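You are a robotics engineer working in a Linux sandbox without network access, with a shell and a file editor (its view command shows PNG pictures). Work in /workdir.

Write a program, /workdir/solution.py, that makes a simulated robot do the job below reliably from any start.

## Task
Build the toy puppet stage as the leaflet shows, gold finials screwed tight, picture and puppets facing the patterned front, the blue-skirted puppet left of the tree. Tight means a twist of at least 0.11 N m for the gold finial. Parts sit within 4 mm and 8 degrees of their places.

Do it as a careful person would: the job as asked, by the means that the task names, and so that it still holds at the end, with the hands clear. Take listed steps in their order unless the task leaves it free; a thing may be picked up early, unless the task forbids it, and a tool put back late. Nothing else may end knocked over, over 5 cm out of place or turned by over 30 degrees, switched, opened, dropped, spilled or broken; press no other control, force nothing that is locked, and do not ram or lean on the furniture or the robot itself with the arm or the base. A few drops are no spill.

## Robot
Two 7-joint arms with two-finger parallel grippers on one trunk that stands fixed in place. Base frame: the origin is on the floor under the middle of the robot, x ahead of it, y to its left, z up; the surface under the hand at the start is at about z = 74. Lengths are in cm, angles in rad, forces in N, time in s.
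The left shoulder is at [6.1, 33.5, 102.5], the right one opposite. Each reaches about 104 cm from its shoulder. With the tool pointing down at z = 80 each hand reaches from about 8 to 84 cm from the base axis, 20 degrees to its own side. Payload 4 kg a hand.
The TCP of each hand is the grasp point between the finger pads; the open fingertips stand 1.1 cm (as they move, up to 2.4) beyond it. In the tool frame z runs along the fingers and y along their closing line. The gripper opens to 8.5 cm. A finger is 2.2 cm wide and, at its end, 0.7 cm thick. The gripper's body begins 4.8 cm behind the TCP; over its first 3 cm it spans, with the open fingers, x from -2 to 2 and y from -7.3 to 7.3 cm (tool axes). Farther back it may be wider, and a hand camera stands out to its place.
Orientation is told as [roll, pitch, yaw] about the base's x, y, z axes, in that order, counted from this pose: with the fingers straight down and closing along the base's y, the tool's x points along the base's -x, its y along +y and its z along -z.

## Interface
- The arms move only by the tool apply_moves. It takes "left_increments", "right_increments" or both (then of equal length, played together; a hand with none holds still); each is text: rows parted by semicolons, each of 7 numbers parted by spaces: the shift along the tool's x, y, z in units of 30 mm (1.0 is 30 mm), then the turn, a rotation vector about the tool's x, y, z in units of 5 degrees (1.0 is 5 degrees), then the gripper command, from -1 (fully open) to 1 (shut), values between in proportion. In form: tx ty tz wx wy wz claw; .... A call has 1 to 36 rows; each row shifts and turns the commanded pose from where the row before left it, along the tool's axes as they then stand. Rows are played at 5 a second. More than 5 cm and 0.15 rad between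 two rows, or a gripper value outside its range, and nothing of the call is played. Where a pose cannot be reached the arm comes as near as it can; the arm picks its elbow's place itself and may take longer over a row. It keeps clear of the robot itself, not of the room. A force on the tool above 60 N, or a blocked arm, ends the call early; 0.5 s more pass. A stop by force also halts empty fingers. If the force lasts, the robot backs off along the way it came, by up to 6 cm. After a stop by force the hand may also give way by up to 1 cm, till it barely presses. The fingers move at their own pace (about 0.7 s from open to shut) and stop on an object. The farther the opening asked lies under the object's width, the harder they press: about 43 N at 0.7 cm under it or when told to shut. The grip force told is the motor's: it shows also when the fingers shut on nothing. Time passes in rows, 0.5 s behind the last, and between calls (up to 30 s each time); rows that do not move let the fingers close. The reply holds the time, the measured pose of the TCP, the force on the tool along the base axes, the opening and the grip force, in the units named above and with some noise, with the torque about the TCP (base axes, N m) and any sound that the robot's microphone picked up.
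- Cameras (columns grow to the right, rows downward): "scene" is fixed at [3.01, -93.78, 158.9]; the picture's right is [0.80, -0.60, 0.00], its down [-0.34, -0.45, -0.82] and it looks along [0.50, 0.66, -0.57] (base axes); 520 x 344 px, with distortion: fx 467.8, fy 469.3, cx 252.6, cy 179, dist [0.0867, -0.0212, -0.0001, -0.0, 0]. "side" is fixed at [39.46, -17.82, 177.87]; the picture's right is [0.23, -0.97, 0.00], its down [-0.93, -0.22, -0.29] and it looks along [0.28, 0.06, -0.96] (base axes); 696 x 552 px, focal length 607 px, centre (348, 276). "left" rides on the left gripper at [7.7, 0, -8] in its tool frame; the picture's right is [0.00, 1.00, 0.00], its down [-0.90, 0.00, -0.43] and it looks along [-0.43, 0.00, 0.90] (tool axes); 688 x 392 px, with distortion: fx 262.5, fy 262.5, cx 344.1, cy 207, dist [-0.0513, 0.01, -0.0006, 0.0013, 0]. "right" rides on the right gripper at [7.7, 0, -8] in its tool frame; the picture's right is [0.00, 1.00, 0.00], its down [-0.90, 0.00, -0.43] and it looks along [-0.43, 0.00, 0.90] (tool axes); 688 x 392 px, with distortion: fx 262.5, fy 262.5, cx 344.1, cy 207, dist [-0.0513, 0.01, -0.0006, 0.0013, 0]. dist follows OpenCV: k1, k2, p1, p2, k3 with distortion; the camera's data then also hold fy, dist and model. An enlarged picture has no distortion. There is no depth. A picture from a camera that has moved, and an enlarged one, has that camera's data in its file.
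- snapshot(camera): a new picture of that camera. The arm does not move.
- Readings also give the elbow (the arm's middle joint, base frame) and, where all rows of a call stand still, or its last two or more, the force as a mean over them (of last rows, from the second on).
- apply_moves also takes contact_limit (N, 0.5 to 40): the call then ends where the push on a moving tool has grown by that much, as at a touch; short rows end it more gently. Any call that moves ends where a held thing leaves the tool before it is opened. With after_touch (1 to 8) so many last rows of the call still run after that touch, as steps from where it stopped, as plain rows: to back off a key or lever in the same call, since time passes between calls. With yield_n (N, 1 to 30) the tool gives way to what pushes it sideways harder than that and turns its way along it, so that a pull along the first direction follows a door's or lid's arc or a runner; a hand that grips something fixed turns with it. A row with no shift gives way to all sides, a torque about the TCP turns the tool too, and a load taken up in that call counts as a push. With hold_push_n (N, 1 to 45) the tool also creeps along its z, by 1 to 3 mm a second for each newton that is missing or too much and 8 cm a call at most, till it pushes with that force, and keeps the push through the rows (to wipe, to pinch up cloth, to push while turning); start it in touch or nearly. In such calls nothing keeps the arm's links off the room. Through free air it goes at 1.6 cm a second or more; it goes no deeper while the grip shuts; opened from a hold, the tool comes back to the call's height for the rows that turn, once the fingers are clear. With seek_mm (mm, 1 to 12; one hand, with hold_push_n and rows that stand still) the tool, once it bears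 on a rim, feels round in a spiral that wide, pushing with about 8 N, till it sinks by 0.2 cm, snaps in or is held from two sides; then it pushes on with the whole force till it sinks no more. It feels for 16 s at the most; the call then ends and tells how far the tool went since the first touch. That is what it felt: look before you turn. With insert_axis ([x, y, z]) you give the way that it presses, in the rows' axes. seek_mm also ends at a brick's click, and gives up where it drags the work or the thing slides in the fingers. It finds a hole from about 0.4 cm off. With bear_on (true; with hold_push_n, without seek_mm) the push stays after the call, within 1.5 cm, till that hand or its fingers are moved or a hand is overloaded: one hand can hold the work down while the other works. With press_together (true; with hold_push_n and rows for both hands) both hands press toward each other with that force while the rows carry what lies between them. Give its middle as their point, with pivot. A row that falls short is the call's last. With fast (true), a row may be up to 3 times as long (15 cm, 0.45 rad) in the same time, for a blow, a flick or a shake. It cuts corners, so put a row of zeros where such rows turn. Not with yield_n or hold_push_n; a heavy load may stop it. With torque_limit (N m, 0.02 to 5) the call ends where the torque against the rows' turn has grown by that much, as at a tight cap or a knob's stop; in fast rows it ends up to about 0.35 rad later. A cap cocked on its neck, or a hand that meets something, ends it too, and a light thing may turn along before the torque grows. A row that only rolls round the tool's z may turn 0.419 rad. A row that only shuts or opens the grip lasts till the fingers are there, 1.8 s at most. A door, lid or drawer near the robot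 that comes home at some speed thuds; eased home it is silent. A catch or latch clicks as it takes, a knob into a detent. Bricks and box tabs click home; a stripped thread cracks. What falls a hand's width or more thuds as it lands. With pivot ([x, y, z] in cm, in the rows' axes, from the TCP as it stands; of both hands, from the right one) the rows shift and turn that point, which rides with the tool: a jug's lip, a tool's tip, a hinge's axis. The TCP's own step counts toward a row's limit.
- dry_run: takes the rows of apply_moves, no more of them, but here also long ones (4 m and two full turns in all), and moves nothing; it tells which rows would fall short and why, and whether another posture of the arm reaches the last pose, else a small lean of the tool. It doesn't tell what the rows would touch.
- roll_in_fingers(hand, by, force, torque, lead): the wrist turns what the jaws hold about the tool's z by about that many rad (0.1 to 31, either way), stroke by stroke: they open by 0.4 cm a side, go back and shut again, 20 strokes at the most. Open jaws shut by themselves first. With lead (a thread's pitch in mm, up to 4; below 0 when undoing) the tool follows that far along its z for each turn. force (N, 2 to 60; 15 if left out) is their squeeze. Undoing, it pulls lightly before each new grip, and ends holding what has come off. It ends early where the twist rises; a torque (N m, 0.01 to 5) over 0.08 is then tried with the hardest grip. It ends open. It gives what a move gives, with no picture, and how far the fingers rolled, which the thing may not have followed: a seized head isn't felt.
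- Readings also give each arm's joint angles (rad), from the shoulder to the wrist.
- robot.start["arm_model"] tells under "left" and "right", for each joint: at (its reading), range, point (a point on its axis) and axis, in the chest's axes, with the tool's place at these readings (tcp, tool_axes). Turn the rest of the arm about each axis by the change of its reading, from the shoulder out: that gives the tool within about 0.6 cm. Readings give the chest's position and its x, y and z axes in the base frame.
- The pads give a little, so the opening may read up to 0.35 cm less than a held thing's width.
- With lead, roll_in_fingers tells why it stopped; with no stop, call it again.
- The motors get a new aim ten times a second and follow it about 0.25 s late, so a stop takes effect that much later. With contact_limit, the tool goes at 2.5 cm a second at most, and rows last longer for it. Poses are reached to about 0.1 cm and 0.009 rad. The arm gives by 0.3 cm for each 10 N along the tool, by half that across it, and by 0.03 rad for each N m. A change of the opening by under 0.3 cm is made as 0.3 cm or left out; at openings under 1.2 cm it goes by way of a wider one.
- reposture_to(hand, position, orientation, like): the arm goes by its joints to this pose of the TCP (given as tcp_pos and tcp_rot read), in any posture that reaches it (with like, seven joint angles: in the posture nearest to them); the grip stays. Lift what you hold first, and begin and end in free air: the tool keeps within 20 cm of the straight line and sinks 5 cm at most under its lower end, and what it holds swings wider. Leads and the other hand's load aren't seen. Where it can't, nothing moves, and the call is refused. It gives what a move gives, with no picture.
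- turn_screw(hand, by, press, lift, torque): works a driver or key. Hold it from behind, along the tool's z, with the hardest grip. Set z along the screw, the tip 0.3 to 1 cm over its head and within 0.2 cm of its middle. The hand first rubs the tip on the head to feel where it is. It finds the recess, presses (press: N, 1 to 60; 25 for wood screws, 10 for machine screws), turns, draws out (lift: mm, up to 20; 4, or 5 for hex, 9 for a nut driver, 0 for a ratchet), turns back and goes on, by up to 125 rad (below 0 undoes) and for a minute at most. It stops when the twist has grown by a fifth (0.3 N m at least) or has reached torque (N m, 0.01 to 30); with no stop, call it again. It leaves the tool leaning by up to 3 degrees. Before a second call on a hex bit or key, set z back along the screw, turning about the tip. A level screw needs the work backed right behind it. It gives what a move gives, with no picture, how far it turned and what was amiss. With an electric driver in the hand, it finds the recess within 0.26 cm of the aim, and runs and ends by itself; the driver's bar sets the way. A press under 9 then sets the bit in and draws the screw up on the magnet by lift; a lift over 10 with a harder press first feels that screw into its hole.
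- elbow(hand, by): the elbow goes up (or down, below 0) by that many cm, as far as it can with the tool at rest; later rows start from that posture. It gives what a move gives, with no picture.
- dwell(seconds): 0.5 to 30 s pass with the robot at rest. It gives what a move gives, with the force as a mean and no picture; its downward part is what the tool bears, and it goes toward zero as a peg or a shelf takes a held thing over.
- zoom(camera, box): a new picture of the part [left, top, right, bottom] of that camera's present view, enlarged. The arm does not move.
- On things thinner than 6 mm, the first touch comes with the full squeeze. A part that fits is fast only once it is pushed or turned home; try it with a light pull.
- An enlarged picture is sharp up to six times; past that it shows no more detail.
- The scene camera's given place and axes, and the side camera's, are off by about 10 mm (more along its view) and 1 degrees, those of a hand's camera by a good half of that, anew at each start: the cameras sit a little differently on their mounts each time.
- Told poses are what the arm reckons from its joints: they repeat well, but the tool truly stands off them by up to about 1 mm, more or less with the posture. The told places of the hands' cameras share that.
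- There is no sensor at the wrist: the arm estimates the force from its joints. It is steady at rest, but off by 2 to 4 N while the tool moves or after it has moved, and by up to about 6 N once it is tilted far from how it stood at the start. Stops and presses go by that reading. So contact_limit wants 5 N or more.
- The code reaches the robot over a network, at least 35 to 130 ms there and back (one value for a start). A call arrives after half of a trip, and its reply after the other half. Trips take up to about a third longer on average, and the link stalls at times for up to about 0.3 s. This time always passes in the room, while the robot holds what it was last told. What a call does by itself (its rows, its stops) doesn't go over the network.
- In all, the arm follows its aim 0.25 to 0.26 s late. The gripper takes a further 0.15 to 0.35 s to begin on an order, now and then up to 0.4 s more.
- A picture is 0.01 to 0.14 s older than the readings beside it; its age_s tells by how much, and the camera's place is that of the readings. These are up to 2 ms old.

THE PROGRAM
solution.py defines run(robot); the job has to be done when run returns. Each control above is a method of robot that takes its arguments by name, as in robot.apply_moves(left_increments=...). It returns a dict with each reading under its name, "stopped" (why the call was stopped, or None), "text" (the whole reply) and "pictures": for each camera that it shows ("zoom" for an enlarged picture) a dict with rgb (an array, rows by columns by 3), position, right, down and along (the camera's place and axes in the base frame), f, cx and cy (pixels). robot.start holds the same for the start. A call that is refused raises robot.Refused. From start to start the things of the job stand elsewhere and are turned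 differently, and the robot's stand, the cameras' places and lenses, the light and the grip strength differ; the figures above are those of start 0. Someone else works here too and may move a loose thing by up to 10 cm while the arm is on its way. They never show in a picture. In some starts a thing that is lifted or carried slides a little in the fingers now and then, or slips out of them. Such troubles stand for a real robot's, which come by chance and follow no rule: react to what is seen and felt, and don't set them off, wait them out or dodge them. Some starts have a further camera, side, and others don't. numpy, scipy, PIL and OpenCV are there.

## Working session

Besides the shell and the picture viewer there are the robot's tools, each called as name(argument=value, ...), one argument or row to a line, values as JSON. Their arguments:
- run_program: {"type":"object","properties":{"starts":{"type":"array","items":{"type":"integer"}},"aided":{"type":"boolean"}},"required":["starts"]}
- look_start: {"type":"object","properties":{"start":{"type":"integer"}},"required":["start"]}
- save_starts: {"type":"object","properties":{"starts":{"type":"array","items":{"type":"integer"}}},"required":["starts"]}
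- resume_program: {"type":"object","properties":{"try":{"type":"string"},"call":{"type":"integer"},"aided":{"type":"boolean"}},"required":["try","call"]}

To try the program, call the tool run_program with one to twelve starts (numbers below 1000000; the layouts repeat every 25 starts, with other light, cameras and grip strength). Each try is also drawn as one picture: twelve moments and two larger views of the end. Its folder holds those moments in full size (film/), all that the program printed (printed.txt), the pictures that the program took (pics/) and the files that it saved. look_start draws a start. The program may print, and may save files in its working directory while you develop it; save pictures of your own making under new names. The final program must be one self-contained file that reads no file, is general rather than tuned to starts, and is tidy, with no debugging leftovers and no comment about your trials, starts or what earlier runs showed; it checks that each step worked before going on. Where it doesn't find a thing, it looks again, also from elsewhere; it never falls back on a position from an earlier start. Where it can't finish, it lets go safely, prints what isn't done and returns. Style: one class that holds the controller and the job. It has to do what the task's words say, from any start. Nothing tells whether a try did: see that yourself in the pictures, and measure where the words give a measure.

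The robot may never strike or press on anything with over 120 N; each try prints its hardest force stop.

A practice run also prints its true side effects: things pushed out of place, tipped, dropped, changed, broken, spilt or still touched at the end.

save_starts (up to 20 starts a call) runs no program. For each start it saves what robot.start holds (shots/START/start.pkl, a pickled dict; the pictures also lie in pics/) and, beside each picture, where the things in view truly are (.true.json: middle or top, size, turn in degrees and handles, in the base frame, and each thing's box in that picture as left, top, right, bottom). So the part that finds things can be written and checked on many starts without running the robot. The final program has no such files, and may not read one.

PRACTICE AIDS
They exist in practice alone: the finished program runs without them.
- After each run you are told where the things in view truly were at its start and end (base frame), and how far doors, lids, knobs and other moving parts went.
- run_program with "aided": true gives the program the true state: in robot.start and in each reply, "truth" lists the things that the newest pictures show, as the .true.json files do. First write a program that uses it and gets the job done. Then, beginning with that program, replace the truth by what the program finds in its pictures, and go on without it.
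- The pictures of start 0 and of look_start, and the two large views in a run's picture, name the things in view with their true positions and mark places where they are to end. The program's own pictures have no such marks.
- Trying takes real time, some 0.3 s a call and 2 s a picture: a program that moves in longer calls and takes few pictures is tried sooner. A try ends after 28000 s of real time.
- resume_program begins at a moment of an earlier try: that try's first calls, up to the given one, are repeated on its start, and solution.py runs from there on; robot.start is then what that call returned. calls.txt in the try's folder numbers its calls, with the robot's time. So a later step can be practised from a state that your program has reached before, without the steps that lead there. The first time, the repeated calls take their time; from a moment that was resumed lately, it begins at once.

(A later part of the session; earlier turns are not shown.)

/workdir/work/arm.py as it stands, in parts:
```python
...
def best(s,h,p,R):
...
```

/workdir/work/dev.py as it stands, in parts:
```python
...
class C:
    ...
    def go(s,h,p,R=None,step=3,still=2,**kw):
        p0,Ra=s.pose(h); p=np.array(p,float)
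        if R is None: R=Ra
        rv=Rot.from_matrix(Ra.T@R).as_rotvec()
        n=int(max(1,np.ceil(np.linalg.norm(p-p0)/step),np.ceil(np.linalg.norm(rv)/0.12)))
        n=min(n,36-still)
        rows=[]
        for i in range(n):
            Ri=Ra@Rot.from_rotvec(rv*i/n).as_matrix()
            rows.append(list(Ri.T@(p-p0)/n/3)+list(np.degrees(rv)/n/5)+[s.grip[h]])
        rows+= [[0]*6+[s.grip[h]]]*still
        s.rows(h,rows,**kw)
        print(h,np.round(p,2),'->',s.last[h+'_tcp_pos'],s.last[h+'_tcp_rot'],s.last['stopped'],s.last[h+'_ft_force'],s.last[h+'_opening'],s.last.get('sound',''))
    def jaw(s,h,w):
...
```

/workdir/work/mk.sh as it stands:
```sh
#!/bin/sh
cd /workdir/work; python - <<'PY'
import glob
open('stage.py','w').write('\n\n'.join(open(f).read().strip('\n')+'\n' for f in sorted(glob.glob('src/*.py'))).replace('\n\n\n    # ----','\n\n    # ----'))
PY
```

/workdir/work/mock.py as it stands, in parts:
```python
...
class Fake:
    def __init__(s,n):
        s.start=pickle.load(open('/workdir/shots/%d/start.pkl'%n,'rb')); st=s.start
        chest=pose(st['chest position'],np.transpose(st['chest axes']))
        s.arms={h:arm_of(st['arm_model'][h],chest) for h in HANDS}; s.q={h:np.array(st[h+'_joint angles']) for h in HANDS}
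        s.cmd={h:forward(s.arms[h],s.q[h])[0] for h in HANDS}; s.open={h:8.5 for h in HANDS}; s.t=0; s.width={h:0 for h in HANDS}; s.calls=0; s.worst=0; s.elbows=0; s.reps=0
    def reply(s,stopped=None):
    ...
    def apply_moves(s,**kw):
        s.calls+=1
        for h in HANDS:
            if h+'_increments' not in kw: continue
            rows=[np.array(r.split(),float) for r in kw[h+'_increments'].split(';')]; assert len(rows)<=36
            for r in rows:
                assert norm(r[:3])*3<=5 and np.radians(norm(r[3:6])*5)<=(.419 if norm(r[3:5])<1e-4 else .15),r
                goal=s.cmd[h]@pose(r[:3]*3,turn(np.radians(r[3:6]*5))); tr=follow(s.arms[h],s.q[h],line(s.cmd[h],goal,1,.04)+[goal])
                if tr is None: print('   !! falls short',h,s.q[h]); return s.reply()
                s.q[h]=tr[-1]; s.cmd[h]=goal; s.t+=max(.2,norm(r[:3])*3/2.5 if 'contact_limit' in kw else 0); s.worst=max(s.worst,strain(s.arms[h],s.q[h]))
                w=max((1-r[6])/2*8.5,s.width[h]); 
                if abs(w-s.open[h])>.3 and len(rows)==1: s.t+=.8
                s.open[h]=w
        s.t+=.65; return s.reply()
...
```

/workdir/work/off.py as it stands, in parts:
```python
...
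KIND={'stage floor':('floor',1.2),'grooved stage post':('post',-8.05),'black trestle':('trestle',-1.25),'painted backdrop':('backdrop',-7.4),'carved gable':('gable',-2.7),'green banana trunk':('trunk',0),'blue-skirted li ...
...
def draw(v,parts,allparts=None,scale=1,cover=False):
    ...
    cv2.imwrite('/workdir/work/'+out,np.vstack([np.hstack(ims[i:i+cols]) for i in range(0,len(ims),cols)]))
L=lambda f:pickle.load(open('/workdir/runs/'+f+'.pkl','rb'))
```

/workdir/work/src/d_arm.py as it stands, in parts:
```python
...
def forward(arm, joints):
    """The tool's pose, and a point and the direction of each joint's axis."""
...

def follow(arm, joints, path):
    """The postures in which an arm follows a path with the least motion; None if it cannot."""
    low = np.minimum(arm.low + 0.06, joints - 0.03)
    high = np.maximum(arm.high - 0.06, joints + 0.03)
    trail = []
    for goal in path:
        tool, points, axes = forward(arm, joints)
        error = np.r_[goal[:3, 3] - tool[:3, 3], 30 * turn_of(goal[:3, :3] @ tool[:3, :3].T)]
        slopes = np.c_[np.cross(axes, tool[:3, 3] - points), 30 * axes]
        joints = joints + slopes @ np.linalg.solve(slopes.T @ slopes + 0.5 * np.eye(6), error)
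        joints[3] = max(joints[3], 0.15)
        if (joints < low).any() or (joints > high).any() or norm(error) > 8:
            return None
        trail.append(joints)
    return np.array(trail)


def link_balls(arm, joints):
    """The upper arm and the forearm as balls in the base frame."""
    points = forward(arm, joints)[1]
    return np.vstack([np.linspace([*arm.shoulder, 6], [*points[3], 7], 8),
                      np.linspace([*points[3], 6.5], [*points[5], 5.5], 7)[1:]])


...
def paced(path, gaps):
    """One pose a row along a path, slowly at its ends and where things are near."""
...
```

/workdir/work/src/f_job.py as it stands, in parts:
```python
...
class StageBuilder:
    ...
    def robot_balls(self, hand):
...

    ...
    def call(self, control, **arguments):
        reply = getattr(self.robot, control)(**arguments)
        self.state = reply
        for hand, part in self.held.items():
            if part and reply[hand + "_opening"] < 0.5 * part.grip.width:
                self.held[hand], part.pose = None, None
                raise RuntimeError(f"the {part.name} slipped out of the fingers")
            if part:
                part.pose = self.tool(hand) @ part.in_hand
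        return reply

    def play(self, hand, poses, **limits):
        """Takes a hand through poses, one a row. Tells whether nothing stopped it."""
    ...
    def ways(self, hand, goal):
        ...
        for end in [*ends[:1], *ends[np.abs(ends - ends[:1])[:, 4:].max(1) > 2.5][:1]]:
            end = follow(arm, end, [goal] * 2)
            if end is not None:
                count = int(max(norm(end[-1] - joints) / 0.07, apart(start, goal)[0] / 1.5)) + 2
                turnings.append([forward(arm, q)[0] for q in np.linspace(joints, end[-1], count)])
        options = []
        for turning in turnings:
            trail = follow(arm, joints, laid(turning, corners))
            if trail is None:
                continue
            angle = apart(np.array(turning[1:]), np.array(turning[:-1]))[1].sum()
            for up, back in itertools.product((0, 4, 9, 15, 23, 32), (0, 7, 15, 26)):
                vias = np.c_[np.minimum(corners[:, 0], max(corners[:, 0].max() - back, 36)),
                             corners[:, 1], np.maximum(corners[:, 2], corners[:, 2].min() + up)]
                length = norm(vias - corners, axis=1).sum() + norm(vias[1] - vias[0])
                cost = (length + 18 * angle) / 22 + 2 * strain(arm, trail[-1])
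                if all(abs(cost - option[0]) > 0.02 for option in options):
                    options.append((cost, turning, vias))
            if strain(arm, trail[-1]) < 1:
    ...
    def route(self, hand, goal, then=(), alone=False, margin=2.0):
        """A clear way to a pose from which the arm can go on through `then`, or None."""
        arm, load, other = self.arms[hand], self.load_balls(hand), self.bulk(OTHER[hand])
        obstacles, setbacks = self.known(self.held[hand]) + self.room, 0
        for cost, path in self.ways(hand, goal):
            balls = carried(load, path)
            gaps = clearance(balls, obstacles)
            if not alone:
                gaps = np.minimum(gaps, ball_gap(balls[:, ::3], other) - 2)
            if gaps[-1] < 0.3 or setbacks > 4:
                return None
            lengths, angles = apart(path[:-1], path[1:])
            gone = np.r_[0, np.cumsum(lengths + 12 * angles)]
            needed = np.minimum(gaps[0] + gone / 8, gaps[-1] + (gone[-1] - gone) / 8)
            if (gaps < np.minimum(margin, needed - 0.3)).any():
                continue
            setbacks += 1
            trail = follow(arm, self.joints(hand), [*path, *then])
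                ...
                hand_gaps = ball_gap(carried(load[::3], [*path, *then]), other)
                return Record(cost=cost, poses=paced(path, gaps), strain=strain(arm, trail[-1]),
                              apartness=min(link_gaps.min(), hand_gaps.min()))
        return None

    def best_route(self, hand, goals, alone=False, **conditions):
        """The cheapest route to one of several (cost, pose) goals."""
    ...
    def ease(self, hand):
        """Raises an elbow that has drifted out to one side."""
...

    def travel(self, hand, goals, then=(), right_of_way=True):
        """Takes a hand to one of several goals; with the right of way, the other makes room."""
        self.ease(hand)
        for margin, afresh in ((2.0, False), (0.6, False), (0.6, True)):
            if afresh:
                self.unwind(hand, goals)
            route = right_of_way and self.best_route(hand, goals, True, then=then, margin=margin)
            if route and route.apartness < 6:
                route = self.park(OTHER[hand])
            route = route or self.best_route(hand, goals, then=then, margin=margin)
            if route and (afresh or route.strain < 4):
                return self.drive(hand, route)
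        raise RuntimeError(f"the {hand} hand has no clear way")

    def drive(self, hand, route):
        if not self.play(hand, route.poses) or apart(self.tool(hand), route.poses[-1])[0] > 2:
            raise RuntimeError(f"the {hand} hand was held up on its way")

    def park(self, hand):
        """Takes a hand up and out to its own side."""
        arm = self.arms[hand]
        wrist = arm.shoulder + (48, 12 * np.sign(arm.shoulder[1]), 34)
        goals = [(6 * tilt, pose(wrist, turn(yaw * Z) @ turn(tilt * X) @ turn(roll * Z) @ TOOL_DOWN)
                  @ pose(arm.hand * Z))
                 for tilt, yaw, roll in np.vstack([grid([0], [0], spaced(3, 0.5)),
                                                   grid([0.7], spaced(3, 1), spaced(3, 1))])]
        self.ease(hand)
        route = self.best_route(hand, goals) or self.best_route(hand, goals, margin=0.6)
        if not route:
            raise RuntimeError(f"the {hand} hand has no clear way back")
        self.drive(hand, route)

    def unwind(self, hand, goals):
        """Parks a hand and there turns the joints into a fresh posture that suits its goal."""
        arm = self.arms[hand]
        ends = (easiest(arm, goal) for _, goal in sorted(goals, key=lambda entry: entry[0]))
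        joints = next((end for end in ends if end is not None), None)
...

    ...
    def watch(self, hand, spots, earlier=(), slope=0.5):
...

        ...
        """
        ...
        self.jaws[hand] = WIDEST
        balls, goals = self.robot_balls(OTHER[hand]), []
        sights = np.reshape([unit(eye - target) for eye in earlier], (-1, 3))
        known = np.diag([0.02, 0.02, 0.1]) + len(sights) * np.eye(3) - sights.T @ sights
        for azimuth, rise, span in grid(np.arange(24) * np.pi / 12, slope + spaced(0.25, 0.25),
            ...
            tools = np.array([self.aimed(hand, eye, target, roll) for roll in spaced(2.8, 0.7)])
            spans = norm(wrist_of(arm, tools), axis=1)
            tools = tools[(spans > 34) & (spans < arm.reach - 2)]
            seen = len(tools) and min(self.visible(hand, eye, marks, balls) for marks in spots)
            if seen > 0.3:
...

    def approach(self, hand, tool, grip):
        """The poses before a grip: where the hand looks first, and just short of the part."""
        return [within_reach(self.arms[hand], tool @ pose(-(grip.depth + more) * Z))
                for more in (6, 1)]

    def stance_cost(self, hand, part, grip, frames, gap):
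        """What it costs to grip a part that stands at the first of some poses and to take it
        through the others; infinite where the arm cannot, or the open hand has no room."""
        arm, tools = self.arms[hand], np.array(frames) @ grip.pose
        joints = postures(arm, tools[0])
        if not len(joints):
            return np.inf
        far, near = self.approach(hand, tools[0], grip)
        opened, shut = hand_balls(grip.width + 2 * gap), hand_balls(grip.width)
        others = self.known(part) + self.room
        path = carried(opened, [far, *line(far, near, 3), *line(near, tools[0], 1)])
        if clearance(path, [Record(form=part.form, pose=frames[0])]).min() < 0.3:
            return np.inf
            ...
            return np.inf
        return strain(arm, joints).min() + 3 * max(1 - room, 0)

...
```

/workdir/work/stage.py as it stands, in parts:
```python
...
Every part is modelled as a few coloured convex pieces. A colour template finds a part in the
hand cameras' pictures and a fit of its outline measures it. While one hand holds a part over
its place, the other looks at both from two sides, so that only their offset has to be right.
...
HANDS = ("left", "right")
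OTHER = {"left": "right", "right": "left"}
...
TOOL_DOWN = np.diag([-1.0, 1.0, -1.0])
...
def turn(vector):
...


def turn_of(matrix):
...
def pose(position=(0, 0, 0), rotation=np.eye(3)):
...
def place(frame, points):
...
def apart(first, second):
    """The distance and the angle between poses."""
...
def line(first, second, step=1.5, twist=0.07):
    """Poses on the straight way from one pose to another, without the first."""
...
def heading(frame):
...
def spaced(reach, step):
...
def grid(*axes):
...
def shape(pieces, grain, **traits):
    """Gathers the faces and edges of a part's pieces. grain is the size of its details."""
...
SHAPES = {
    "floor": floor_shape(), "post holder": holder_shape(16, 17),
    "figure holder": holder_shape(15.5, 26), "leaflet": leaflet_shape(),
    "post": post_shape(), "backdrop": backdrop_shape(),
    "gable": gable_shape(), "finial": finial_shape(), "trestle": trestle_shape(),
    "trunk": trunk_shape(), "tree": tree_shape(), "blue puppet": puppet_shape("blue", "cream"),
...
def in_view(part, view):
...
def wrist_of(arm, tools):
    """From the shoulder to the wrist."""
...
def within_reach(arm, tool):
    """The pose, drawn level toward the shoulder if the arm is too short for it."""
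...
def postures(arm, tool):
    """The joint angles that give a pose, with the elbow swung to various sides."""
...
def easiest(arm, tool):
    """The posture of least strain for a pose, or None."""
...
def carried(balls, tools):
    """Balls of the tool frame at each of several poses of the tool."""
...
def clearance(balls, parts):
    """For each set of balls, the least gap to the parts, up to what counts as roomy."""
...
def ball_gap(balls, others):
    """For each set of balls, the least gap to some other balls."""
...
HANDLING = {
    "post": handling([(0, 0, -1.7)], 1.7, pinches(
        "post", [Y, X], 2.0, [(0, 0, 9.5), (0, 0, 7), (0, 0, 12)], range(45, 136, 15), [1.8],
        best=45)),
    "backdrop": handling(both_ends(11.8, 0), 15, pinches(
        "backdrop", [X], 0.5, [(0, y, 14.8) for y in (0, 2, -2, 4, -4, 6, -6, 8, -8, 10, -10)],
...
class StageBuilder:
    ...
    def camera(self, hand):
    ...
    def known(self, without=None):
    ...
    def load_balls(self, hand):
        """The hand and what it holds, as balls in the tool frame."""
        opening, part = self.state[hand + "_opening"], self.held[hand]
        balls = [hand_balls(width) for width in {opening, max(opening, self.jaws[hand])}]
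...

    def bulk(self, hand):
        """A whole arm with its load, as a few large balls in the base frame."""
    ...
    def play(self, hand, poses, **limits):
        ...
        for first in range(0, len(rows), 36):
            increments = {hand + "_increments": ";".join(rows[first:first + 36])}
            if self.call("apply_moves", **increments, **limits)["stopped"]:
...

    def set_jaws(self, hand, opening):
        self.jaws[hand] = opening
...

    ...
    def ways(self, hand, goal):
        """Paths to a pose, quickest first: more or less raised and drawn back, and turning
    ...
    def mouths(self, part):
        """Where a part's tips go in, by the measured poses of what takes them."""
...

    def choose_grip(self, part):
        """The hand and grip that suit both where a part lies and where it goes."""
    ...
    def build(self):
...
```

```bash
cd /workdir/work && export OMP_NUM_THREADS=1 OPENBLAS_NUM_THREADS=1 && python - <<'E'
p='src/d_arm.py'; s=open(p).read()
old=s[s.index('def follow('):s.index('def link_balls(')]
new='''def follow(arm, joints, path):
    """The postures in which an arm follows a path with the least motion.

    None if a joint would come to its stop, or whirl round near a singular posture.
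    """
    low = np.minimum(arm.low + 0.1, joints - 0.03)
    high = np.maximum(arm.high - 0.1, joints + 0.03)
    trail = []
    for goal in path:
        tool, points, axes = forward(arm, joints)
        error = np.r_[goal[:3, 3] - tool[:3, 3], 30 * turn_of(goal[:3, :3] @ tool[:3, :3].T)]
        slopes = np.c_[np.cross(axes, tool[:3, 3] - points), 30 * axes]
        step = slopes @ np.linalg.solve(slopes.T @ slopes + 0.5 * np.eye(6), error)
        joints = joints + step
        joints[3] = max(joints[3], 0.15)
        if ((joints < low) | (joints > high)).any() or norm(error) > 8 or norm(step[::2]) > 0.3:
            return None
        trail.append(joints)
    return np.array(trail)


'''
s=s.replace(old,new)
open(p,'w').write(s)

p='src/f_job.py'; s=open(p).read()
s=s.replace('''                return Record(cost=cost, poses=paced(path, gaps), strain=strain(arm, trail[-1]),
                              apartness=min(link_gaps.min(), hand_gaps.min()))
''','''                apartness = min(link_gaps.min(), hand_gaps.min())
                return Record(cost=cost + 0.4 * max(12 - apartness, 0), poses=paced(path, gaps),
                              strain=strain(arm, trail[-1]), apartness=apartness)
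''')
old=s[s.index('    def travel('):s.index('    def unwind(')]
new='''    def travel(self, hand, goals, then=(), right_of_way=True):
        """Takes a hand to one of several goals; with the right of way, the other makes room."""
        for margin, afresh in ((2.0, False), (1.2, False), (0.6, True), (0.6, False)):
            if afresh:
                self.unwind(hand, goals)
            self.ease(hand)
            route = right_of_way and self.best_route(hand, goals, True, then=then, margin=margin)
            if route and route.apartness < 6:
                route = self.park(OTHER[hand])
            route = route or self.best_route(hand, goals, then=then, margin=margin)
            if route and (margin < 1 or route.strain < 4) and self.drive(hand, route):
                return
        raise RuntimeError(f"the {hand} hand has no clear way")

    def drive(self, hand, route):
        """Follows a route. Tells whether the arm came to its end."""
        if not self.play(hand, route.poses):
            raise RuntimeError(f"the {hand} hand was held up on its way")
        return np.dot(apart(self.tool(hand), route.poses[-1]), (1, 15)) < 1.5

    def park(self, hand):
        """Takes a hand up and out to its own side."""
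        arm = self.arms[hand]
        wrist = arm.shoulder + (48, 12 * np.sign(arm.shoulder[1]), 34)
        goals = [(6 * tilt, pose(wrist, turn(yaw * Z) @ turn(tilt * X) @ turn(roll * Z) @ TOOL_DOWN)
                  @ pose(arm.hand * Z))
                 for tilt, yaw, roll in np.vstack([grid([0], [0], spaced(3, 0.5)),
                                                   grid([0.7, 1.4], spaced(3, 1), spaced(3, 1))])]
        for margin in (2.0, 1.2, 0.6):
            self.ease(hand)
            route = self.best_route(hand, goals, margin=margin)
            if route and self.drive(hand, route):
                return
        raise RuntimeError(f"the {hand} hand has no clear way back")

'''
s=s.replace(old,new)
open(p,'w').write(s)
p='mock.py'; s=open(p).read()
s=s.replace("tr=follow(s.arms[h],s.q[h],line(s.cmd[h],goal,1,.04)+[goal])","tr=follow(s.wide[h],s.q[h],line(s.cmd[h],goal,.6,.025)+[goal])")
s=s.replace("s.elbows=0; s.reps=0","s.elbows=0; s.reps=0; s.wide={h:Record(**{**vars(a),'low':a.low-.1,'high':a.high+.1}) for h,a in s.arms.items()}")
open(p,'w').write(s)
E
sh mk.sh && (python mock.py "range(0,25,2)" > m0.txt & python mock.py "range(1,25,2)" > m1.txt; wait; cat m0.txt m1.txt)
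```

```text
0 sim 604 s, calls 218 pics 162 cpu 29 strain 19.2 elbows 10 reps 2 12  
2 sim 558 s, calls 213 pics 164 cpu 24 strain 2.6 elbows 10 reps 0 12  
4 sim 124 s, calls 43 pics 35 cpu 8 strain 2.5 elbows 3 reps 0 2 RuntimeError('the right hand cannot reach that far') unwind<travel<pick<install<build<<module> backdrop      right cost  2.8 at [ 0.   1.2 12.6] z [ 0.    0.5  -0.87] cam [0.  0.9 0.5]  0.1s
6 sim 603 s, calls 217 pics 160 cpu 24 strain 2.9 elbows 10 reps 1 12  
8 sim 601 s, calls 218 pics 168 cpu 30 strain 2.6 elbows 13 reps 1 12  
10 sim 407 s, calls 132 pics 101 cpu 44 strain 3.3 elbows 17 reps 0 7 RuntimeError('the right hand has no clear way back') park<travel<pick<install<build<<module> left trestle  left  cost  3.0 at [-0.3  0.   3.3] z [ 0.26 -0.   -0.97] cam [-1.   0.  -0.3]  0.0s
12 sim 603 s, calls 217 pics 163 cpu 34 strain 3.3 elbows 12 reps 1 12  
14 sim 605 s, calls 216 pics 165 cpu 28 strain 2.8 elbows 12 reps 1 12  
16 sim 558 s, calls 215 pics 167 cpu 24 strain 3.3 elbows 8 reps 0 12  
18 sim 573 s, calls 217 pics 162 cpu 22 strain 2.5 elbows 11 reps 0 12  
20 sim 107 s, calls 29 pics 25 cpu 13 strain 2.6 elbows 5 reps 1 1 RuntimeError('the right hand has no clear way back') park<travel<pick<install<build<<module> left post     left  cost  0.0 at [ 0.5  0.  10. ] z [ 0.71 -0.   -0.71] cam [ 0.7 -0.   0.7]  0.0s
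22 sim 582 s, calls 216 pics 166 cpu 35 strain 3.3 elbows 14 reps 0 12  
24 sim 579 s, calls 218 pics 162 cpu 22 strain 3.6 elbows 12 reps 0 12  
1 sim 381 s, calls 132 pics 100 cpu 47 strain 3.4 elbows 9 reps 1 7 RuntimeError('the right hand has no clear way back') park<travel<pick<install<build<<module> left trestle  left  cost  3.0 at [0.  0.  3.1] z [ 0.  0. -1.] cam [-1.  0.  0.]  0.1s
3 sim 635 s, calls 221 pics 166 cpu 31 strain 3.1 elbows 16 reps 1 12  
5 sim 566 s, calls 214 pics 164 cpu 22 strain 2.9 elbows 12 reps 0 12  
7 sim 608 s, calls 218 pics 163 cpu 29 strain 3.4 elbows 16 reps 0 12  
9 sim 613 s, calls 218 pics 159 cpu 23 strain 3.4 elbows 14 reps 1 12  
11 sim 620 s, calls 218 pics 162 cpu 26 strain 2.9 elbows 20 reps 0 12  
13 sim 615 s, calls 218 pics 165 cpu 28 strain 2.9 elbows 15 reps 1 12  
15 sim 591 s, calls 217 pics 162 cpu 26 strain 3.3 elbows 11 reps 1 12  
17 sim 590 s, calls 216 pics 161 cpu 31 strain 3.5 elbows 17 reps 0 12  
19 sim 624 s, calls 219 pics 166 cpu 24 strain 2.9 elbows 14 reps 1 12  
21 sim 379 s, calls 130 pics 103 cpu 37 strain 3.3 elbows 13 reps 0 7 RuntimeError('the right hand has no clear way back') park<travel<pick<install<build<<module> left trestle  left  cost  2.8 at [0.  0.  3.1] z [ 0.  0. -1.] cam [-1.  0.  0.]  0.0s
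23 sim 614 s, calls 217 pics 164 cpu 24 strain 3.8 elbows 20 reps 0 12  
```

```bash
cd /workdir/work && export OMP_NUM_THREADS=1 OPENBLAS_NUM_THREADS=1 && cat > t.py <<'E'
from mock import *
class D(Mock):
    def best_route(s,hand,goals,*a,**k):
        s.last=(hand,goals,a,k); return super().best_route(hand,goals,*a,**k)
m=D(int(sys.argv[1]))
try: m.build()
except RuntimeError as e:
    print(e,m.log[-1]); s=m; hand,goals,a,k=m.last
    arm=s.arms[hand]; start=s.tool(hand); print(hand,len(goals),'q',s.joints(hand),'at',start[:3,3],start[:3,2],start[:3,0],'other',s.joints(OTHER[hand]),s.tool(OTHER[hand])[:3,3],s.tool(OTHER[hand])[:3,2])
    least=[cost + np.dot(apart(start, goal), (1, 18)) / 22 for cost, goal in goals]; other=s.bulk(OTHER[hand]); obs=s.known(s.held[hand])+s.room
    for j in np.argsort(least)[:4]:
        g=goals[j][1]; P=postures(arm,g)
        print('%.1f'%least[j],g[:3,3],g[:3,2],g[:3,0],'span %.1f'%norm(wrist_of(arm,g)),len(P),len(list(s.ways(hand,g))) if len(P) else '', bool(s.route(hand,g)) if len(P) else '', bool(s.route(hand,g,alone=True)) if len(P) else '')
        if len(P):
            for c,path in list(s.ways(hand,g))[:24:3]:
                tr=follow(arm,s.joints(hand),path); B=carried(s.load_balls(hand),path)
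                print('   %.1f'%c,len(path),'things',clearance(B,obs).min().round(1),'other',ball_gap(B,other).min().round(1),None if tr is None else (tr[-1], clearance(np.array([link_balls(arm,q) for q in tr]),obs).min().round(1),ball_gap(np.array([link_balls(arm,q) for q in tr]),other).min().round(1)))
E
for n in 4 20 21; do python t.py $n; done
```

```text
the right hand cannot reach that far backdrop      right cost  2.8 at [ 0.   1.2 12.6] z [ 0.    0.5  -0.87] cam [0.  0.9 0.5]  0.1s
right 1 q [-0.088  0.742 -0.006  1.771  1.645 -0.864  0.078] at [ 65.06  -14.235  90.866] [ 0.398  0.73  -0.555] [-0.492  0.681  0.542] other [ 0.554  0.644 -0.095  1.687 -1.752 -0.377  1.458] [66.689  1.784 92.751] [ 0.698 -0.111 -0.707]
2.3 [ 66.616 -50.339  96.566] [-0.035  0.499 -0.866] [-0.06   0.864  0.5  ] span 72.9 0   
the right hand has no clear way back left post     left  cost  0.0 at [ 0.5  0.  10. ] z [ 0.71 -0.   -0.71] cam [ 0.7 -0.   0.7]  0.0s
right 111 q [ 1.378  0.648 -0.172  2.088 -2.075 -1.505 -0.613] at [33.847 -9.699 96.943] [ 0.819 -0.46  -0.343] [-0.218 -0.802  0.556] other [ 0.909  0.961 -0.167  1.018 -2.138 -0.829 -1.395] [ 62.778 -22.908  92.751] [ 0.698 -0.111 -0.707]
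2.9 [ 54.   -45.   105.54] [ 0.  0. -1.] [-0.071 -0.997  0.   ] span 60.0 56 0 False False
2.9 [ 54.   -45.   105.54] [ 0.  0. -1.] [ 0.416 -0.909  0.   ] span 60.0 56 0 False False
3.0 [ 54.   -45.   105.54] [ 0.  0. -1.] [-0.54  -0.841  0.   ] span 60.0 56 0 False False
3.1 [ 54.   -45.   105.54] [ 0.  0. -1.] [ 0.801 -0.598  0.   ] span 60.0 48 0 False False
the right hand has no clear way back left trestle  left  cost  2.8 at [0.  0.  3.1] z [ 0.  0. -1.] cam [-1.  0.  0.]  0.0s
right 111 q [ 1.49   0.934  0.003  2.039  1.189  1.391 -2.671] at [36.424 -6.589 89.195] [ 0.883 -0.405 -0.236] [0.331 0.183 0.926] other [ 0.893  0.899 -0.104  1.144 -2.51  -0.813 -1.161] [ 57.021 -18.655  87.821] [ 0.494 -0.078 -0.866]
3.1 [ 53.99 -44.99 105.53] [ 0.  0. -1.] [ 0.99  -0.141  0.   ] span 60.0 52 22 False True
   3.2 35 things 4.0 other -3.9 (array([-0.067,  0.453,  0.301,  1.254, -0.131,  1.454,  0.213]), np.float64(4.0), np.float64(1.9))
   3.5 41 things 4.0 other -6.0 (array([ 0.049,  0.468,  0.499,  1.259, -0.219,  1.467,  0.285]), np.float64(4.0), np.float64(2.5))
   3.9 47 things 4.0 other -1.1 (array([ 0.308,  0.572,  1.014,  1.272, -0.478,  1.545,  0.498]), np.float64(4.0), np.float64(4.5))
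   4.0 48 things 4.0 other -0.0 None
   4.3 55 things 4.0 other -3.4 None
   4.5 56 things 4.0 other -5.9 (array([ 0.317,  0.579,  1.036,  1.272, -0.491,  1.551,  0.507]), np.float64(4.0), np.float64(2.8))
   5.2 67 things 4.0 other -6.7 None
   5.4 71 things 4.0 other -6.4 (array([ 2.225, -0.746,  1.793,  1.275,  0.726,  1.642, -0.434]), np.float64(4.0), np.float64(3.0))
3.2 [ 53.99 -44.99 105.53] [ 0.  0. -1.] [0.99  0.141 0.   ] span 60.0 46 22 False True
   3.3 35 things 4.0 other -4.2 (array([-0.044,  0.455,  0.338,  1.255, -0.147,  1.456,  0.509]), np.float64(4.0), np.float64(3.3))
   3.6 41 things 4.0 other -5.8 (array([ 0.082,  0.475,  0.557,  1.261, -0.246,  1.472,  0.59 ]), np.float64(4.0), np.float64(3.8))
   3.9 47 things 4.0 other -1.1 (array([ 0.35 ,  0.61 ,  1.124,  1.274, -0.543,  1.575,  0.833]), np.float64(4.0), np.float64(4.5))
   4.0 48 things 4.0 other 0.1 None
   4.3 55 things 4.0 other -3.3 (array([ 2.279, -0.638,  2.031,  1.273,  0.563,  1.555, -0.025]), np.float64(4.0), np.float64(4.5))
   4.5 56 things 4.0 other -5.9 None
   5.2 67 things 4.0 other -6.7 None
   5.5 71 things 4.0 other -6.4 None
3.2 [ 53.99 -44.99 105.53] [ 0.  0. -1.] [ 0.801 -0.598  0.   ] span 60.0 48 22 False True
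   3.3 35 things 4.0 other -4.3 (array([-0.087,  0.451,  0.267,  1.253, -0.116,  1.452, -0.299]), np.float64(4.0), np.float64(-0.5))
   3.6 41 things 4.0 other -6.1 (array([ 0.011,  0.462,  0.432,  1.258, -0.189,  1.462, -0.24 ]), np.float64(4.0), np.float64(0.1))
   3.9 47 things 4.0 other -0.9 (array([ 0.244,  0.532,  0.868,  1.269, -0.399,  1.514, -0.067]), np.float64(4.0), np.float64(4.5))
   4.0 48 things 4.0 other 0.2 (array([ 0.306,  0.571,  1.01 ,  1.272, -0.476,  1.544, -0.004]), np.float64(4.0), np.float64(4.5))
   4.3 55 things 4.0 other -3.4 (array([ 0.316,  0.579,  1.033,  1.272, -0.489,  1.55 ,  0.007]), np.float64(4.0), np.float64(4.5))
   4.5 56 things 4.0 other -5.9 (array([ 0.259,  0.541,  0.902,  1.269, -0.417,  1.521, -0.052]), np.float64(4.0), np.float64(2.8))
   5.3 67 things 4.0 other -6.7 (array([ 0.292,  0.561,  0.976,  1.271, -0.456,  1.537, -0.02 ]), np.float64(4.0), np.float64(2.7))
   5.5 71 things 4.0 other -6.4 (array([ 2.261, -0.663,  1.969,  1.273,  0.603,  1.574, -0.839]), np.float64(4.0), np.float64(3.0))
3.3 [ 53.99 -44.99 105.53] [ 0.  0. -1.] [0.801 0.598 0.   ] span 60.0 54 22 False True
   4.3 65 things 4.0 other -6.9 (array([-0.47 ,  0.48 , -0.381,  1.235,  0.174,  1.458,  0.751]), np.float64(4.0), np.float64(-10.6))
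   4.6 71 things 4.0 other -8.1 (array([-0.395,  0.465, -0.248,  1.239,  0.111,  1.451,  0.801]), np.float64(4.0), np.float64(-10.2))
   5.0 77 things 4.0 other -8.8 (array([-0.265,  0.45 , -0.029,  1.246,  0.013,  1.446,  0.879]), np.float64(4.0), np.float64(-10.8))
   5.1 78 things 4.0 other -9.1 (array([-0.217,  0.448,  0.05 ,  1.249, -0.022,  1.446,  0.907]), np.float64(4.0), np.float64(-10.1))
   5.4 85 things 4.0 other -8.3 (array([-0.157,  0.448,  0.15 ,  1.251, -0.065,  1.447,  0.942]), np.float64(4.0), np.float64(-9.7))
   5.6 86 things 4.0 other -9.7 (array([-0.19 ,  0.448,  0.095,  1.249, -0.041,  1.447,  0.923]), np.float64(4.0), np.float64(-10.2))
   6.3 97 things 4.0 other -7.2 None
   6.6 101 things 4.0 other -6.4 None
```

```bash
cd /workdir/work && export OMP_NUM_THREADS=1 OPENBLAS_NUM_THREADS=1 && python - <<'E'
p='src/f_job.py'; s=open(p).read()
s=s.replace('''            if trail is None:
                continue
            links =''','''            if trail is None or strain(arm, trail).max() > strain(arm, trail[0]) + 6:
                continue
            links =''')
s=s.replace('''            spans = norm(wrist_of(arm, tools), axis=1)
            tools = tools[(spans > 34) & (spans < arm.reach - 2)]
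''','''            wrists = wrist_of(arm, tools)
            spans, aside = norm(wrists, axis=1), (wrists[:, 1] - beside) * np.sign(arm.shoulder[1])
            tools = tools[(spans > 34) & (spans < arm.reach - 2) & (aside > 10) & (wrists[:, 0] > 8)]
''')
s=s.replace('''        balls, goals = self.robot_balls(OTHER[hand]), []
''','''        balls, goals = self.robot_balls(OTHER[hand]), []
        beside = wrist_of(arm, self.tool(OTHER[hand]))[1]
''')
old=s[s.index('    def approach('):s.index('    def stance_cost(')]
new='''    def approach(self, hand, tool, grip):
        """The poses before a grip: where the hand looks first, and just short of the part."""
        arm = self.arms[hand]
        *farther, near = (within_reach(arm, tool @ pose(-(grip.depth + more) * Z))
                          for more in (6, 3, 1))
        return next((far for far in farther if len(postures(arm, far))), near), near

'''
s=s.replace(old,new)
s=s.replace('''        joints = postures(arm, tools[0])
        if not len(joints):
            return np.inf
        far, near = self.approach(hand, tools[0], grip)
''','''        far, near = self.approach(hand, tools[0], grip)
        joints = [easiest(arm, tool) for tool in (near, tools[0], tools[-1])]
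        if any(posture is None for posture in joints):
            return np.inf
''')
s=s.replace("return strain(arm, joints).min() + 3 * max(1 - room, 0)","return strain(arm, np.array(joints)).max() + 3 * max(1 - room, 0)")
open(p,'w').write(s)
E
sh mk.sh && (python mock.py "range(0,25,2)" > m0.txt & python mock.py "range(1,25,2)" > m1.txt; wait; cat m0.txt m1.txt)
```

```text
0 sim 554 s, calls 215 pics 164 cpu 20 strain 2.6 elbows 4 reps 0 12  
2 sim 569 s, calls 215 pics 165 cpu 19 strain 2.6 elbows 8 reps 1 12  
4 sim 571 s, calls 216 pics 166 cpu 18 strain 2.5 elbows 9 reps 0 12  
6 sim 604 s, calls 218 pics 164 cpu 20 strain 2.5 elbows 10 reps 1 12  
8 sim 572 s, calls 216 pics 167 cpu 22 strain 2.6 elbows 9 reps 0 12  
10 sim 640 s, calls 222 pics 164 cpu 21 strain 3.3 elbows 19 reps 0 12  
12 sim 585 s, calls 215 pics 164 cpu 20 strain 3.3 elbows 9 reps 1 12  
14 sim 586 s, calls 216 pics 166 cpu 20 strain 2.5 elbows 11 reps 0 12  
16 sim 549 s, calls 212 pics 169 cpu 19 strain 3.3 elbows 8 reps 0 12  
18 sim 561 s, calls 216 pics 164 cpu 20 strain 2.5 elbows 9 reps 0 12  
20 sim 586 s, calls 217 pics 167 cpu 21 strain 2.6 elbows 12 reps 0 12  
22 sim 555 s, calls 213 pics 165 cpu 21 strain 3.3 elbows 12 reps 0 12  
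24 sim 559 s, calls 215 pics 162 cpu 19 strain 2.6 elbows 9 reps 0 12  
1 sim 602 s, calls 218 pics 161 cpu 21 strain 3.4 elbows 11 reps 1 12  
3 sim 588 s, calls 217 pics 168 cpu 22 strain 3.6 elbows 10 reps 0 12  
5 sim 550 s, calls 213 pics 166 cpu 17 strain 2.5 elbows 9 reps 0 12  
7 sim 609 s, calls 217 pics 164 cpu 22 strain 3.4 elbows 16 reps 1 12  
9 sim 581 s, calls 216 pics 160 cpu 20 strain 2.5 elbows 10 reps 0 12  
11 sim 608 s, calls 219 pics 163 cpu 19 strain 3.6 elbows 15 reps 0 12  
13 sim 591 s, calls 217 pics 166 cpu 19 strain 2.6 elbows 10 reps 1 12  
15 sim 562 s, calls 214 pics 166 cpu 19 strain 3.3 elbows 7 reps 1 12  
17 sim 581 s, calls 216 pics 160 cpu 19 strain 2.5 elbows 12 reps 0 12  
19 sim 606 s, calls 220 pics 166 cpu 20 strain 2.6 elbows 10 reps 0 12  
21 sim 570 s, calls 213 pics 164 cpu 17 strain 3.3 elbows 13 reps 0 12  
23 sim 589 s, calls 215 pics 169 cpu 20 strain 3.8 elbows 15 reps 0 12  
```

```bash
cd /workdir/work && export OMP_NUM_THREADS=1 OPENBLAS_NUM_THREADS=1 && cat > devrun.py <<'E'
"""development wrapper: logs, overlays, truth comparison, checkpoints"""
import os
os.environ['OMP_NUM_THREADS']=os.environ['OPENBLAS_NUM_THREADS']='1'
import sys,time,pickle,traceback,functools
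import stage
from off import *
cv2.setNumThreads(1)
B=None; OVERLAY=True; _fit=stage.fit
def rel(T):
    f=B.parts['floor'].pose; T=T if f is None else inv(f)@T
    return '%s %s'%(T[:3,3].round(2),np.degrees(turn_of(T)).round(1))
def vs_truth(p):
    if not B.truth or p.pose is None: return ''
    c=place(p.pose,p.form.middle); best=None
    for t in B.truth:
        if KIND.get(t['name'],[0])[0]==p.kind:
            d=c-np.array(t['centre'])
            if best is None or norm(d)<norm(best[0]): best=d,t
    if not best: return ' (no truth)'
    d,t=best; return ' err %s yaw %.0f tilt %.0f/%s'%(d.round(2),(np.degrees(heading(p.pose))-t['yaw']-90+90)%180-90,np.degrees(np.arccos(min(1,p.pose[2,2]))),t['tilt'])
def fit(freedoms,views,parts,*a,**k):
    before={p.name:p.pose.copy() for g,_,_ in freedoms for p in g}; t=time.process_time(); r=_fit(freedoms,views,parts,*a,**k)
    who=traceback.extract_stack()[-2].name; heads=[]
    for g,_,_ in freedoms:
        p=g[0] if len(g)==1 else next((q for q in g if q.base is None),g[0])
        if p not in heads: heads.append(p)
    for p in heads:
        m=p.form.middle; B.say('fit/%s %s: fit %.2f seen %.0f moved %s %s%s'%(who,p.name,p.fit,p.seen,(place(p.pose,m)-place(before[p.name],m)).round(2),np.degrees(turn_of(p.pose@inv(before[p.name]))).round(1),vs_truth(p)))
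    if OVERLAY:
        ims=[]
        for v in views:
            v.rgb=np.uint8(np.clip(v.image*B.grey[v.hand],0,255)); ims.append(draw(v,[p for p in parts if in_view(p,v)],parts)); del v.rgb
        H=max(i.shape[0] for i in ims); W=max(i.shape[1] for i in ims); ims=[np.pad(i,((0,H-i.shape[0]),(0,W-i.shape[1]),(0,0))) for i in ims]; cols=2 if len(ims)<5 else 3
        while len(ims)%cols and len(ims)>1: ims.append(ims[0]*0)
        cv2.imwrite('o%03d_%s_%s.jpg'%(B.n,who,heads[0].name.replace(' ','_')),np.vstack([np.hstack(ims[i:i+cols]) for i in range(0,len(ims),cols)]),[1,85])
    return r
stage.fit=fit
class Stop(BaseException): pass
class Dev(StageBuilder):
    n=0; truth=None; depth=0; STOP=None; VERB=True
    def say(s,*a): print('%3d %6.1f %s'%(s.n,s.state['time'],' '*s.depth),*a,flush=True)
    def call(s,control,**k):
        s.n+=1
        try: return super().call(control,**k)
        finally:
            r=s.state
            if r.get('truth'): s.truth=r['truth']['things'] if isinstance(r['truth'],dict) else r['truth']
            extra=[l for l in r['text'].split('\n') if l and not l.startswith(('left','right','chest','time','truth','picture')) and 'picture' not in l]
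            if control!='zoom' and (r['stopped'] or extra): s.say('  >',control,r['stopped'],extra if not r['stopped'] else [e for e in extra if r['stopped'] not in e],*[(h,r[h+'_ft_force']) for h in HANDS if h+'_increments' in k])
    def save(s,tag):
        d={k:v for k,v in vars(s).items() if k!='robot'}; d['state']={k:v for k,v in s.state.items() if k!='pictures'}
        pickle.dump(d,open('c%03d_%s.pkl'%(s.n,tag.replace(' ','_')),'wb'))
def traced(name,after=None,save=False):
    f=getattr(StageBuilder,name,None)
    if f is None: return
    def g(s,*a,**k):
        tag=' '.join(x if isinstance(x,str) else x.name for x in a if isinstance(x,str) or hasattr(x,'name'))
        if save:
            s.save(name+'_'+tag)
            if s.STOP==name+' '+tag: raise Stop()
        if not after: s.say(name,tag)
        s.depth+=1
        try: r=f(s,*a,**k)
        finally: s.depth-=1
        if after: s.say(name,tag,after(s,r,*a))
        return r
    setattr(Dev,name,g)
def tips(s,r,hand,part,*a):
    F=s.parts['floor'].pose[:3,:3]; return 'tips-mouths %s part %s force %s'%(((place(part.pose,part.use.tips)-s.mouths(part))@F).round(2).tolist(),rel(part.pose),s.state[hand+'_ft_force'])
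for n in('install','screw','recover','finish'): traced(n,save=True)
for n in('enter','lower','release','park','unwind','find','pick','rescue'): traced(n)
traced('measure',tips)
traced('choose_grip',lambda s,r,p,*a:'%s cost %.1f at %s z %s x %s'%(r.hand,r.cost,r.grip.pose[:3,3].round(1),r.grip.pose[:3,2].round(2),r.grip.pose[:3,0].round(1)))
traced('set_jaws',lambda s,r,h,o:'%.2f -> %.2f %s'%(o,s.state[h+'_opening'],s.state[h+'_ft_force']))
traced('watch',lambda s,r,h,spots,*a:(lambda d:'az %.0f el %.0f d %.0f'%(np.degrees(np.arctan2(d[1],d[0])),np.degrees(np.arcsin(d[2]/norm(d))),norm(d)))(s.camera(h)[:3,3]-np.vstack(spots).mean(0)))
traced('check',lambda s,r,h,p:'off %s'%(lambda D:(D[:3,3].round(2),np.degrees(turn_of(D)).round(1)))(inv(s.parts['floor'].pose@p.seat)@p.pose).__repr__())
def start(robot,checkpoint=None,stop=None,cls=Dev):
    global B
    if checkpoint:
        import glob
        B=cls.__new__(cls); vars(B).update(pickle.load(open(glob.glob('/workdir/runs/'+checkpoint+'*')[0],'rb'))); B.robot=robot; B.state=robot.start; B.depth=0
        for p in B.parts.values(): p.form=SHAPES[p.kind]; p.use=HANDLING.get(p.kind)
    else: B=cls(robot)
    B.STOP=stop; return B
def guarded(f,*a):
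    t=time.time()
    try: f(*a)
    except Stop: B.say('stop')
    except Exception: traceback.print_exc(file=sys.stdout)
    import resource
    B.say('end: cpu %.0f s, real %.0f s, mem %d MB'%(time.process_time(),time.time()-t,resource.getrusage(0).ru_maxrss/1024))
E
cat > ../solution.py <<'E'
import sys; sys.path.insert(0,'/workdir/work')
from devrun import *
def run(robot):
    b=start(robot,stop='install left finial'); guarded(b.build)
E
python -c "import devrun"
```

```text
(no output)
```

run_program(
  starts=[0,1],
  aided=true,
)

```text
start 0: the program crashed; ended at 4 s after 3 calls; force stops 0; side effects: none; picture: runs/019_start0/film.png
truly, at the start (base frame, cm): stage floor middle [67.5, -11.0, 75.2], turned -99.0 degrees; grooved stage post middle [82.1, 26.4, 84.2], turned -86.0 degrees; black trestle middle [72.1, 25.8, 77.4], turned -86.0 degrees; grooved stage post middle [82.7, 16.4, 84.2], turned 94.0 degrees; black trestle middle [72.7, 15.8, 77.4], turned -86.0 degrees; painted backdrop middle [73.1, -47.1, 81.8], turned -101.0 degrees; carved gable middle [54.9, -4.1, 76.7], turned -99.0 degrees; green banana trunk middle [49.6, -32.6, 75.4], turned -107.0 degrees; blue-skirted little puppet middle [61.1, -52.9, 79.7], turned -101.0 degrees; leaf-shaped tree middle [64.4, -36.2, 80.0], turned -101.0 degrees; red-faced little puppet middle [62.6, -44.5, 79.7], turned -101.0 degrees; gold finial middle [54.9, 29.1, 75.5], turned -133.0 degrees; gold finial middle [60.1, 14.7, 75.5], turned -102.0 degrees
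truly, at the end (base frame, cm): stage floor middle [67.5, -11.0, 75.2], turned -99.0 degrees; grooved stage post middle [82.1, 26.4, 84.2], turned -86.0 degrees; black trestle middle [72.1, 25.8, 77.4], turned -86.0 degrees; grooved stage post middle [82.7, 16.4, 84.2], turned 94.0 degrees; black trestle middle [72.7, 15.8, 77.4], turned -86.0 degrees; painted backdrop middle [73.1, -47.1, 81.8], turned -101.0 degrees; carved gable middle [54.9, -4.1, 76.7], turned -99.0 degrees; green banana trunk middle [49.6, -32.6, 75.4], turned -107.0 degrees; blue-skirted little puppet middle [61.1, -52.9, 79.7], turned -101.0 degrees; leaf-shaped tree middle [64.4, -36.2, 80.0], turned -101.0 degrees; red-faced little puppet middle [62.6, -44.5, 79.7], turned -101.0 degrees; gold finial middle [54.9, 29.1, 75.5], turned -133.0 degrees; gold finial middle [60.1, 14.7, 75.5], turned -102.0 degrees; figure holder middle [67.2, -45.9, 75.1], turned -101.0 degrees
  0    0.0  find 
Traceback (most recent call last):
  File "/workdir/work/devrun.py", line 87, in guarded
    try: f(*a)
         ~^^^^
  File "/workdir/work/stage.py", line 1630, in build
    self.survey()
    ~~~~~~~~~~~^^
  File "/workdir/work/stage.py", line 1345, in survey
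    self.find(["floor"])
    ~~~~~~~~~^^^^^^^^^^^
  File "/workdir/work/devrun.py", line 63, in g
    try: r=f(s,*a,**k)
           ~^^^^^^^^^^
  File "/workdir/work/stage.py", line 1290, in find
    views = self.overlook(shift)
  File "/workdir/work/stage.py", line 1262, in overlook
    return [self.photo(hand) for hand in HANDS]
            ~~~~~~~~~~^^^^^^
  File "/workdir/work/stage.py", line 1202, in photo
    view.cover = robot_cover(view, np.vstack([self.robot_balls(side) for side in HANDS]),
                                              ~~~~~~~~~~~~~~~~^^^^^^
  File "/workdir/work/stage.py", line 987, in robot_balls
    balls = carried(hand_balls(self.state[hand + "_opening"]), self.tool(hand))[0]
                               ~~~~~~~~~~^^^^^^^^^^^^^^^^^^^
KeyError: 'left_opening'
Traceback (most recent call last):
  File "solution.py", line 4, in run
    b=start(robot,stop='install left finial'); guarded(b.build)
                                               ~~~~~~~^^^^^^^^^
  File "/workdir/work/devrun.py", line 91, in guarded
    B.say('end: cpu %.0f s, real %.0f s, mem %d MB'%(time.process_time(),time.time()-t,resource.getrusage(0).ru_maxrss/1024))
    ~~~~~^^^^^^^^^^^^^^^^^^^^^^^^^^^^^^^^^^^^^^^^^^^^^^^^^^^^^^^^^^^^^^^^^^^^^^^^^^^^^^^^^^^^^^^^^^^^^^^^^^^^^^^^^^^^^^^^^^^^
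  File "/workdir/work/devrun.py", line 41, in say
    def say(s,*a): print('%3d %6.1f %s'%(s.n,s.state['time'],' '*s.depth),*a,flush=True)
                                             ~~~~~~~^^^^^^^^
KeyError: 'time'

start 1: the program crashed; ended at 4 s after 3 calls; force stops 0; side effects: none; picture: runs/019_start1/film.png
truly, at the start (base frame, cm): stage floor middle [67.5, -11.0, 75.2], turned -99.0 degrees; grooved stage post middle [83.2, 17.2, 84.2], turned -119.0 degrees; black trestle middle [74.4, 22.1, 77.4], turned -119.0 degrees; grooved stage post middle [78.3, 8.5, 84.2], turned 61.0 degrees; black trestle middle [69.6, 13.4, 77.4], turned -119.0 degrees; painted backdrop middle [68.0, -43.5, 81.8], turned -92.0 degrees; carved gable middle [56.1, -4.7, 76.7], turned -106.0 degrees; green banana trunk middle [47.4, -32.0, 75.4], turned -102.0 degrees; blue-skirted little puppet middle [57.0, -51.1, 79.7], turned -92.0 degrees; leaf-shaped tree middle [57.7, -34.1, 80.0], turned -92.0 degrees; red-faced little puppet middle [57.3, -42.6, 79.7], turned -92.0 degrees; gold finial middle [67.6, 27.5, 75.5], turned -78.0 degrees; gold finial middle [56.5, 21.8, 75.5], turned -81.0 degrees; figure holder middle [62.0, -43.3, 75.1], turned -92.0 degrees; post holder middle [75.9, 15.5, 75.1], turned -119.0 degrees
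truly, at the end (base frame, cm): stage floor middle [67.5, -11.0, 75.2], turned -99.0 degrees; grooved stage post middle [83.2, 17.2, 84.2], turned -119.0 degrees; black trestle middle [74.4, 22.1, 77.4], turned -119.0 degrees; grooved stage post middle [78.3, 8.5, 84.2], turned 61.0 degrees; black trestle middle [69.6, 13.4, 77.4], turned -119.0 degrees; painted backdrop middle [68.0, -43.5, 81.8], turned -92.0 degrees; carved gable middle [56.1, -4.7, 76.7], turned -106.0 degrees; green banana trunk middle [47.4, -32.0, 75.4], turned -102.0 degrees; blue-skirted little puppet middle [57.0, -51.1, 79.7], turned -92.0 degrees; leaf-shaped tree middle [57.7, -34.1, 80.0], turned -92.0 degrees; red-faced little puppet middle [57.3, -42.6, 79.7], turned -92.0 degrees; gold finial middle [67.6, 27.5, 75.5], turned -78.0 degrees; gold finial middle [56.5, 21.8, 75.5], turned -81.0 degrees; figure holder middle [62.0, -43.3, 75.1], turned -92.0 degrees
  0    0.0  find 
Traceback (most recent call last):
  File "/workdir/work/devrun.py", line 87, in guarded
    try: f(*a)
         ~^^^^
  File "/workdir/work/stage.py", line 1630, in build
    self.survey()
    ~~~~~~~~~~~^^
  File "/workdir/work/stage.py", line 1345, in survey
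    self.find(["floor"])
    ~~~~~~~~~^^^^^^^^^^^
  File "/workdir/work/devrun.py", line 63, in g
    try: r=f(s,*a,**k)
           ~^^^^^^^^^^
  File "/workdir/work/stage.py", line 1290, in find
    views = self.overlook(shift)
  File "/workdir/work/stage.py", line 1262, in overlook
    return [self.photo(hand) for hand in HANDS]
            ~~~~~~~~~~^^^^^^
  File "/workdir/work/stage.py", line 1202, in photo
    view.cover = robot_cover(view, np.vstack([self.robot_balls(side) for side in HANDS]),
                                              ~~~~~~~~~~~~~~~~^^^^^^
  File "/workdir/work/stage.py", line 987, in robot_balls
    balls = carried(hand_balls(self.state[hand + "_opening"]), self.tool(hand))[0]
                               ~~~~~~~~~~^^^^^^^^^^^^^^^^^^^
KeyError: 'left_opening'
Traceback (most recent call last):
  File "solution.py", line 4, in run
    b=start(robot,stop='install left finial'); guarded(b.build)
                                               ~~~~~~~^^^^^^^^^
  File "/workdir/work/devrun.py", line 91, in guarded
    B.say('end: cpu %.0f s, real %.0f s, mem %d MB'%(time.process_time(),time.time()-t,resource.getrusage(0).ru_maxrss/1024))
    ~~~~~^^^^^^^^^^^^^^^^^^^^^^^^^^^^^^^^^^^^^^^^^^^^^^^^^^^^^^^^^^^^^^^^^^^^^^^^^^^^^^^^^^^^^^^^^^^^^^^^^^^^^^^^^^^^^^^^^^^^
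  File "/workdir/work/devrun.py", line 41, in say
    def say(s,*a): print('%3d %6.1f %s'%(s.n,s.state['time'],' '*s.depth),*a,flush=True)
                                             ~~~~~~~^^^^^^^^
KeyError: 'time'
```

```bash
cd /workdir/work && python - <<'E'
p='src/f_job.py'; s=open(p).read()
s=s.replace('''        reply = getattr(self.robot, control)(**arguments)
        self.state = reply
''','''        self.state = reply = {**self.state, **getattr(self.robot, control)(**arguments)}
''')
open(p,'w').write(s)
E
sh mk.sh
```

```text
(no output)
```

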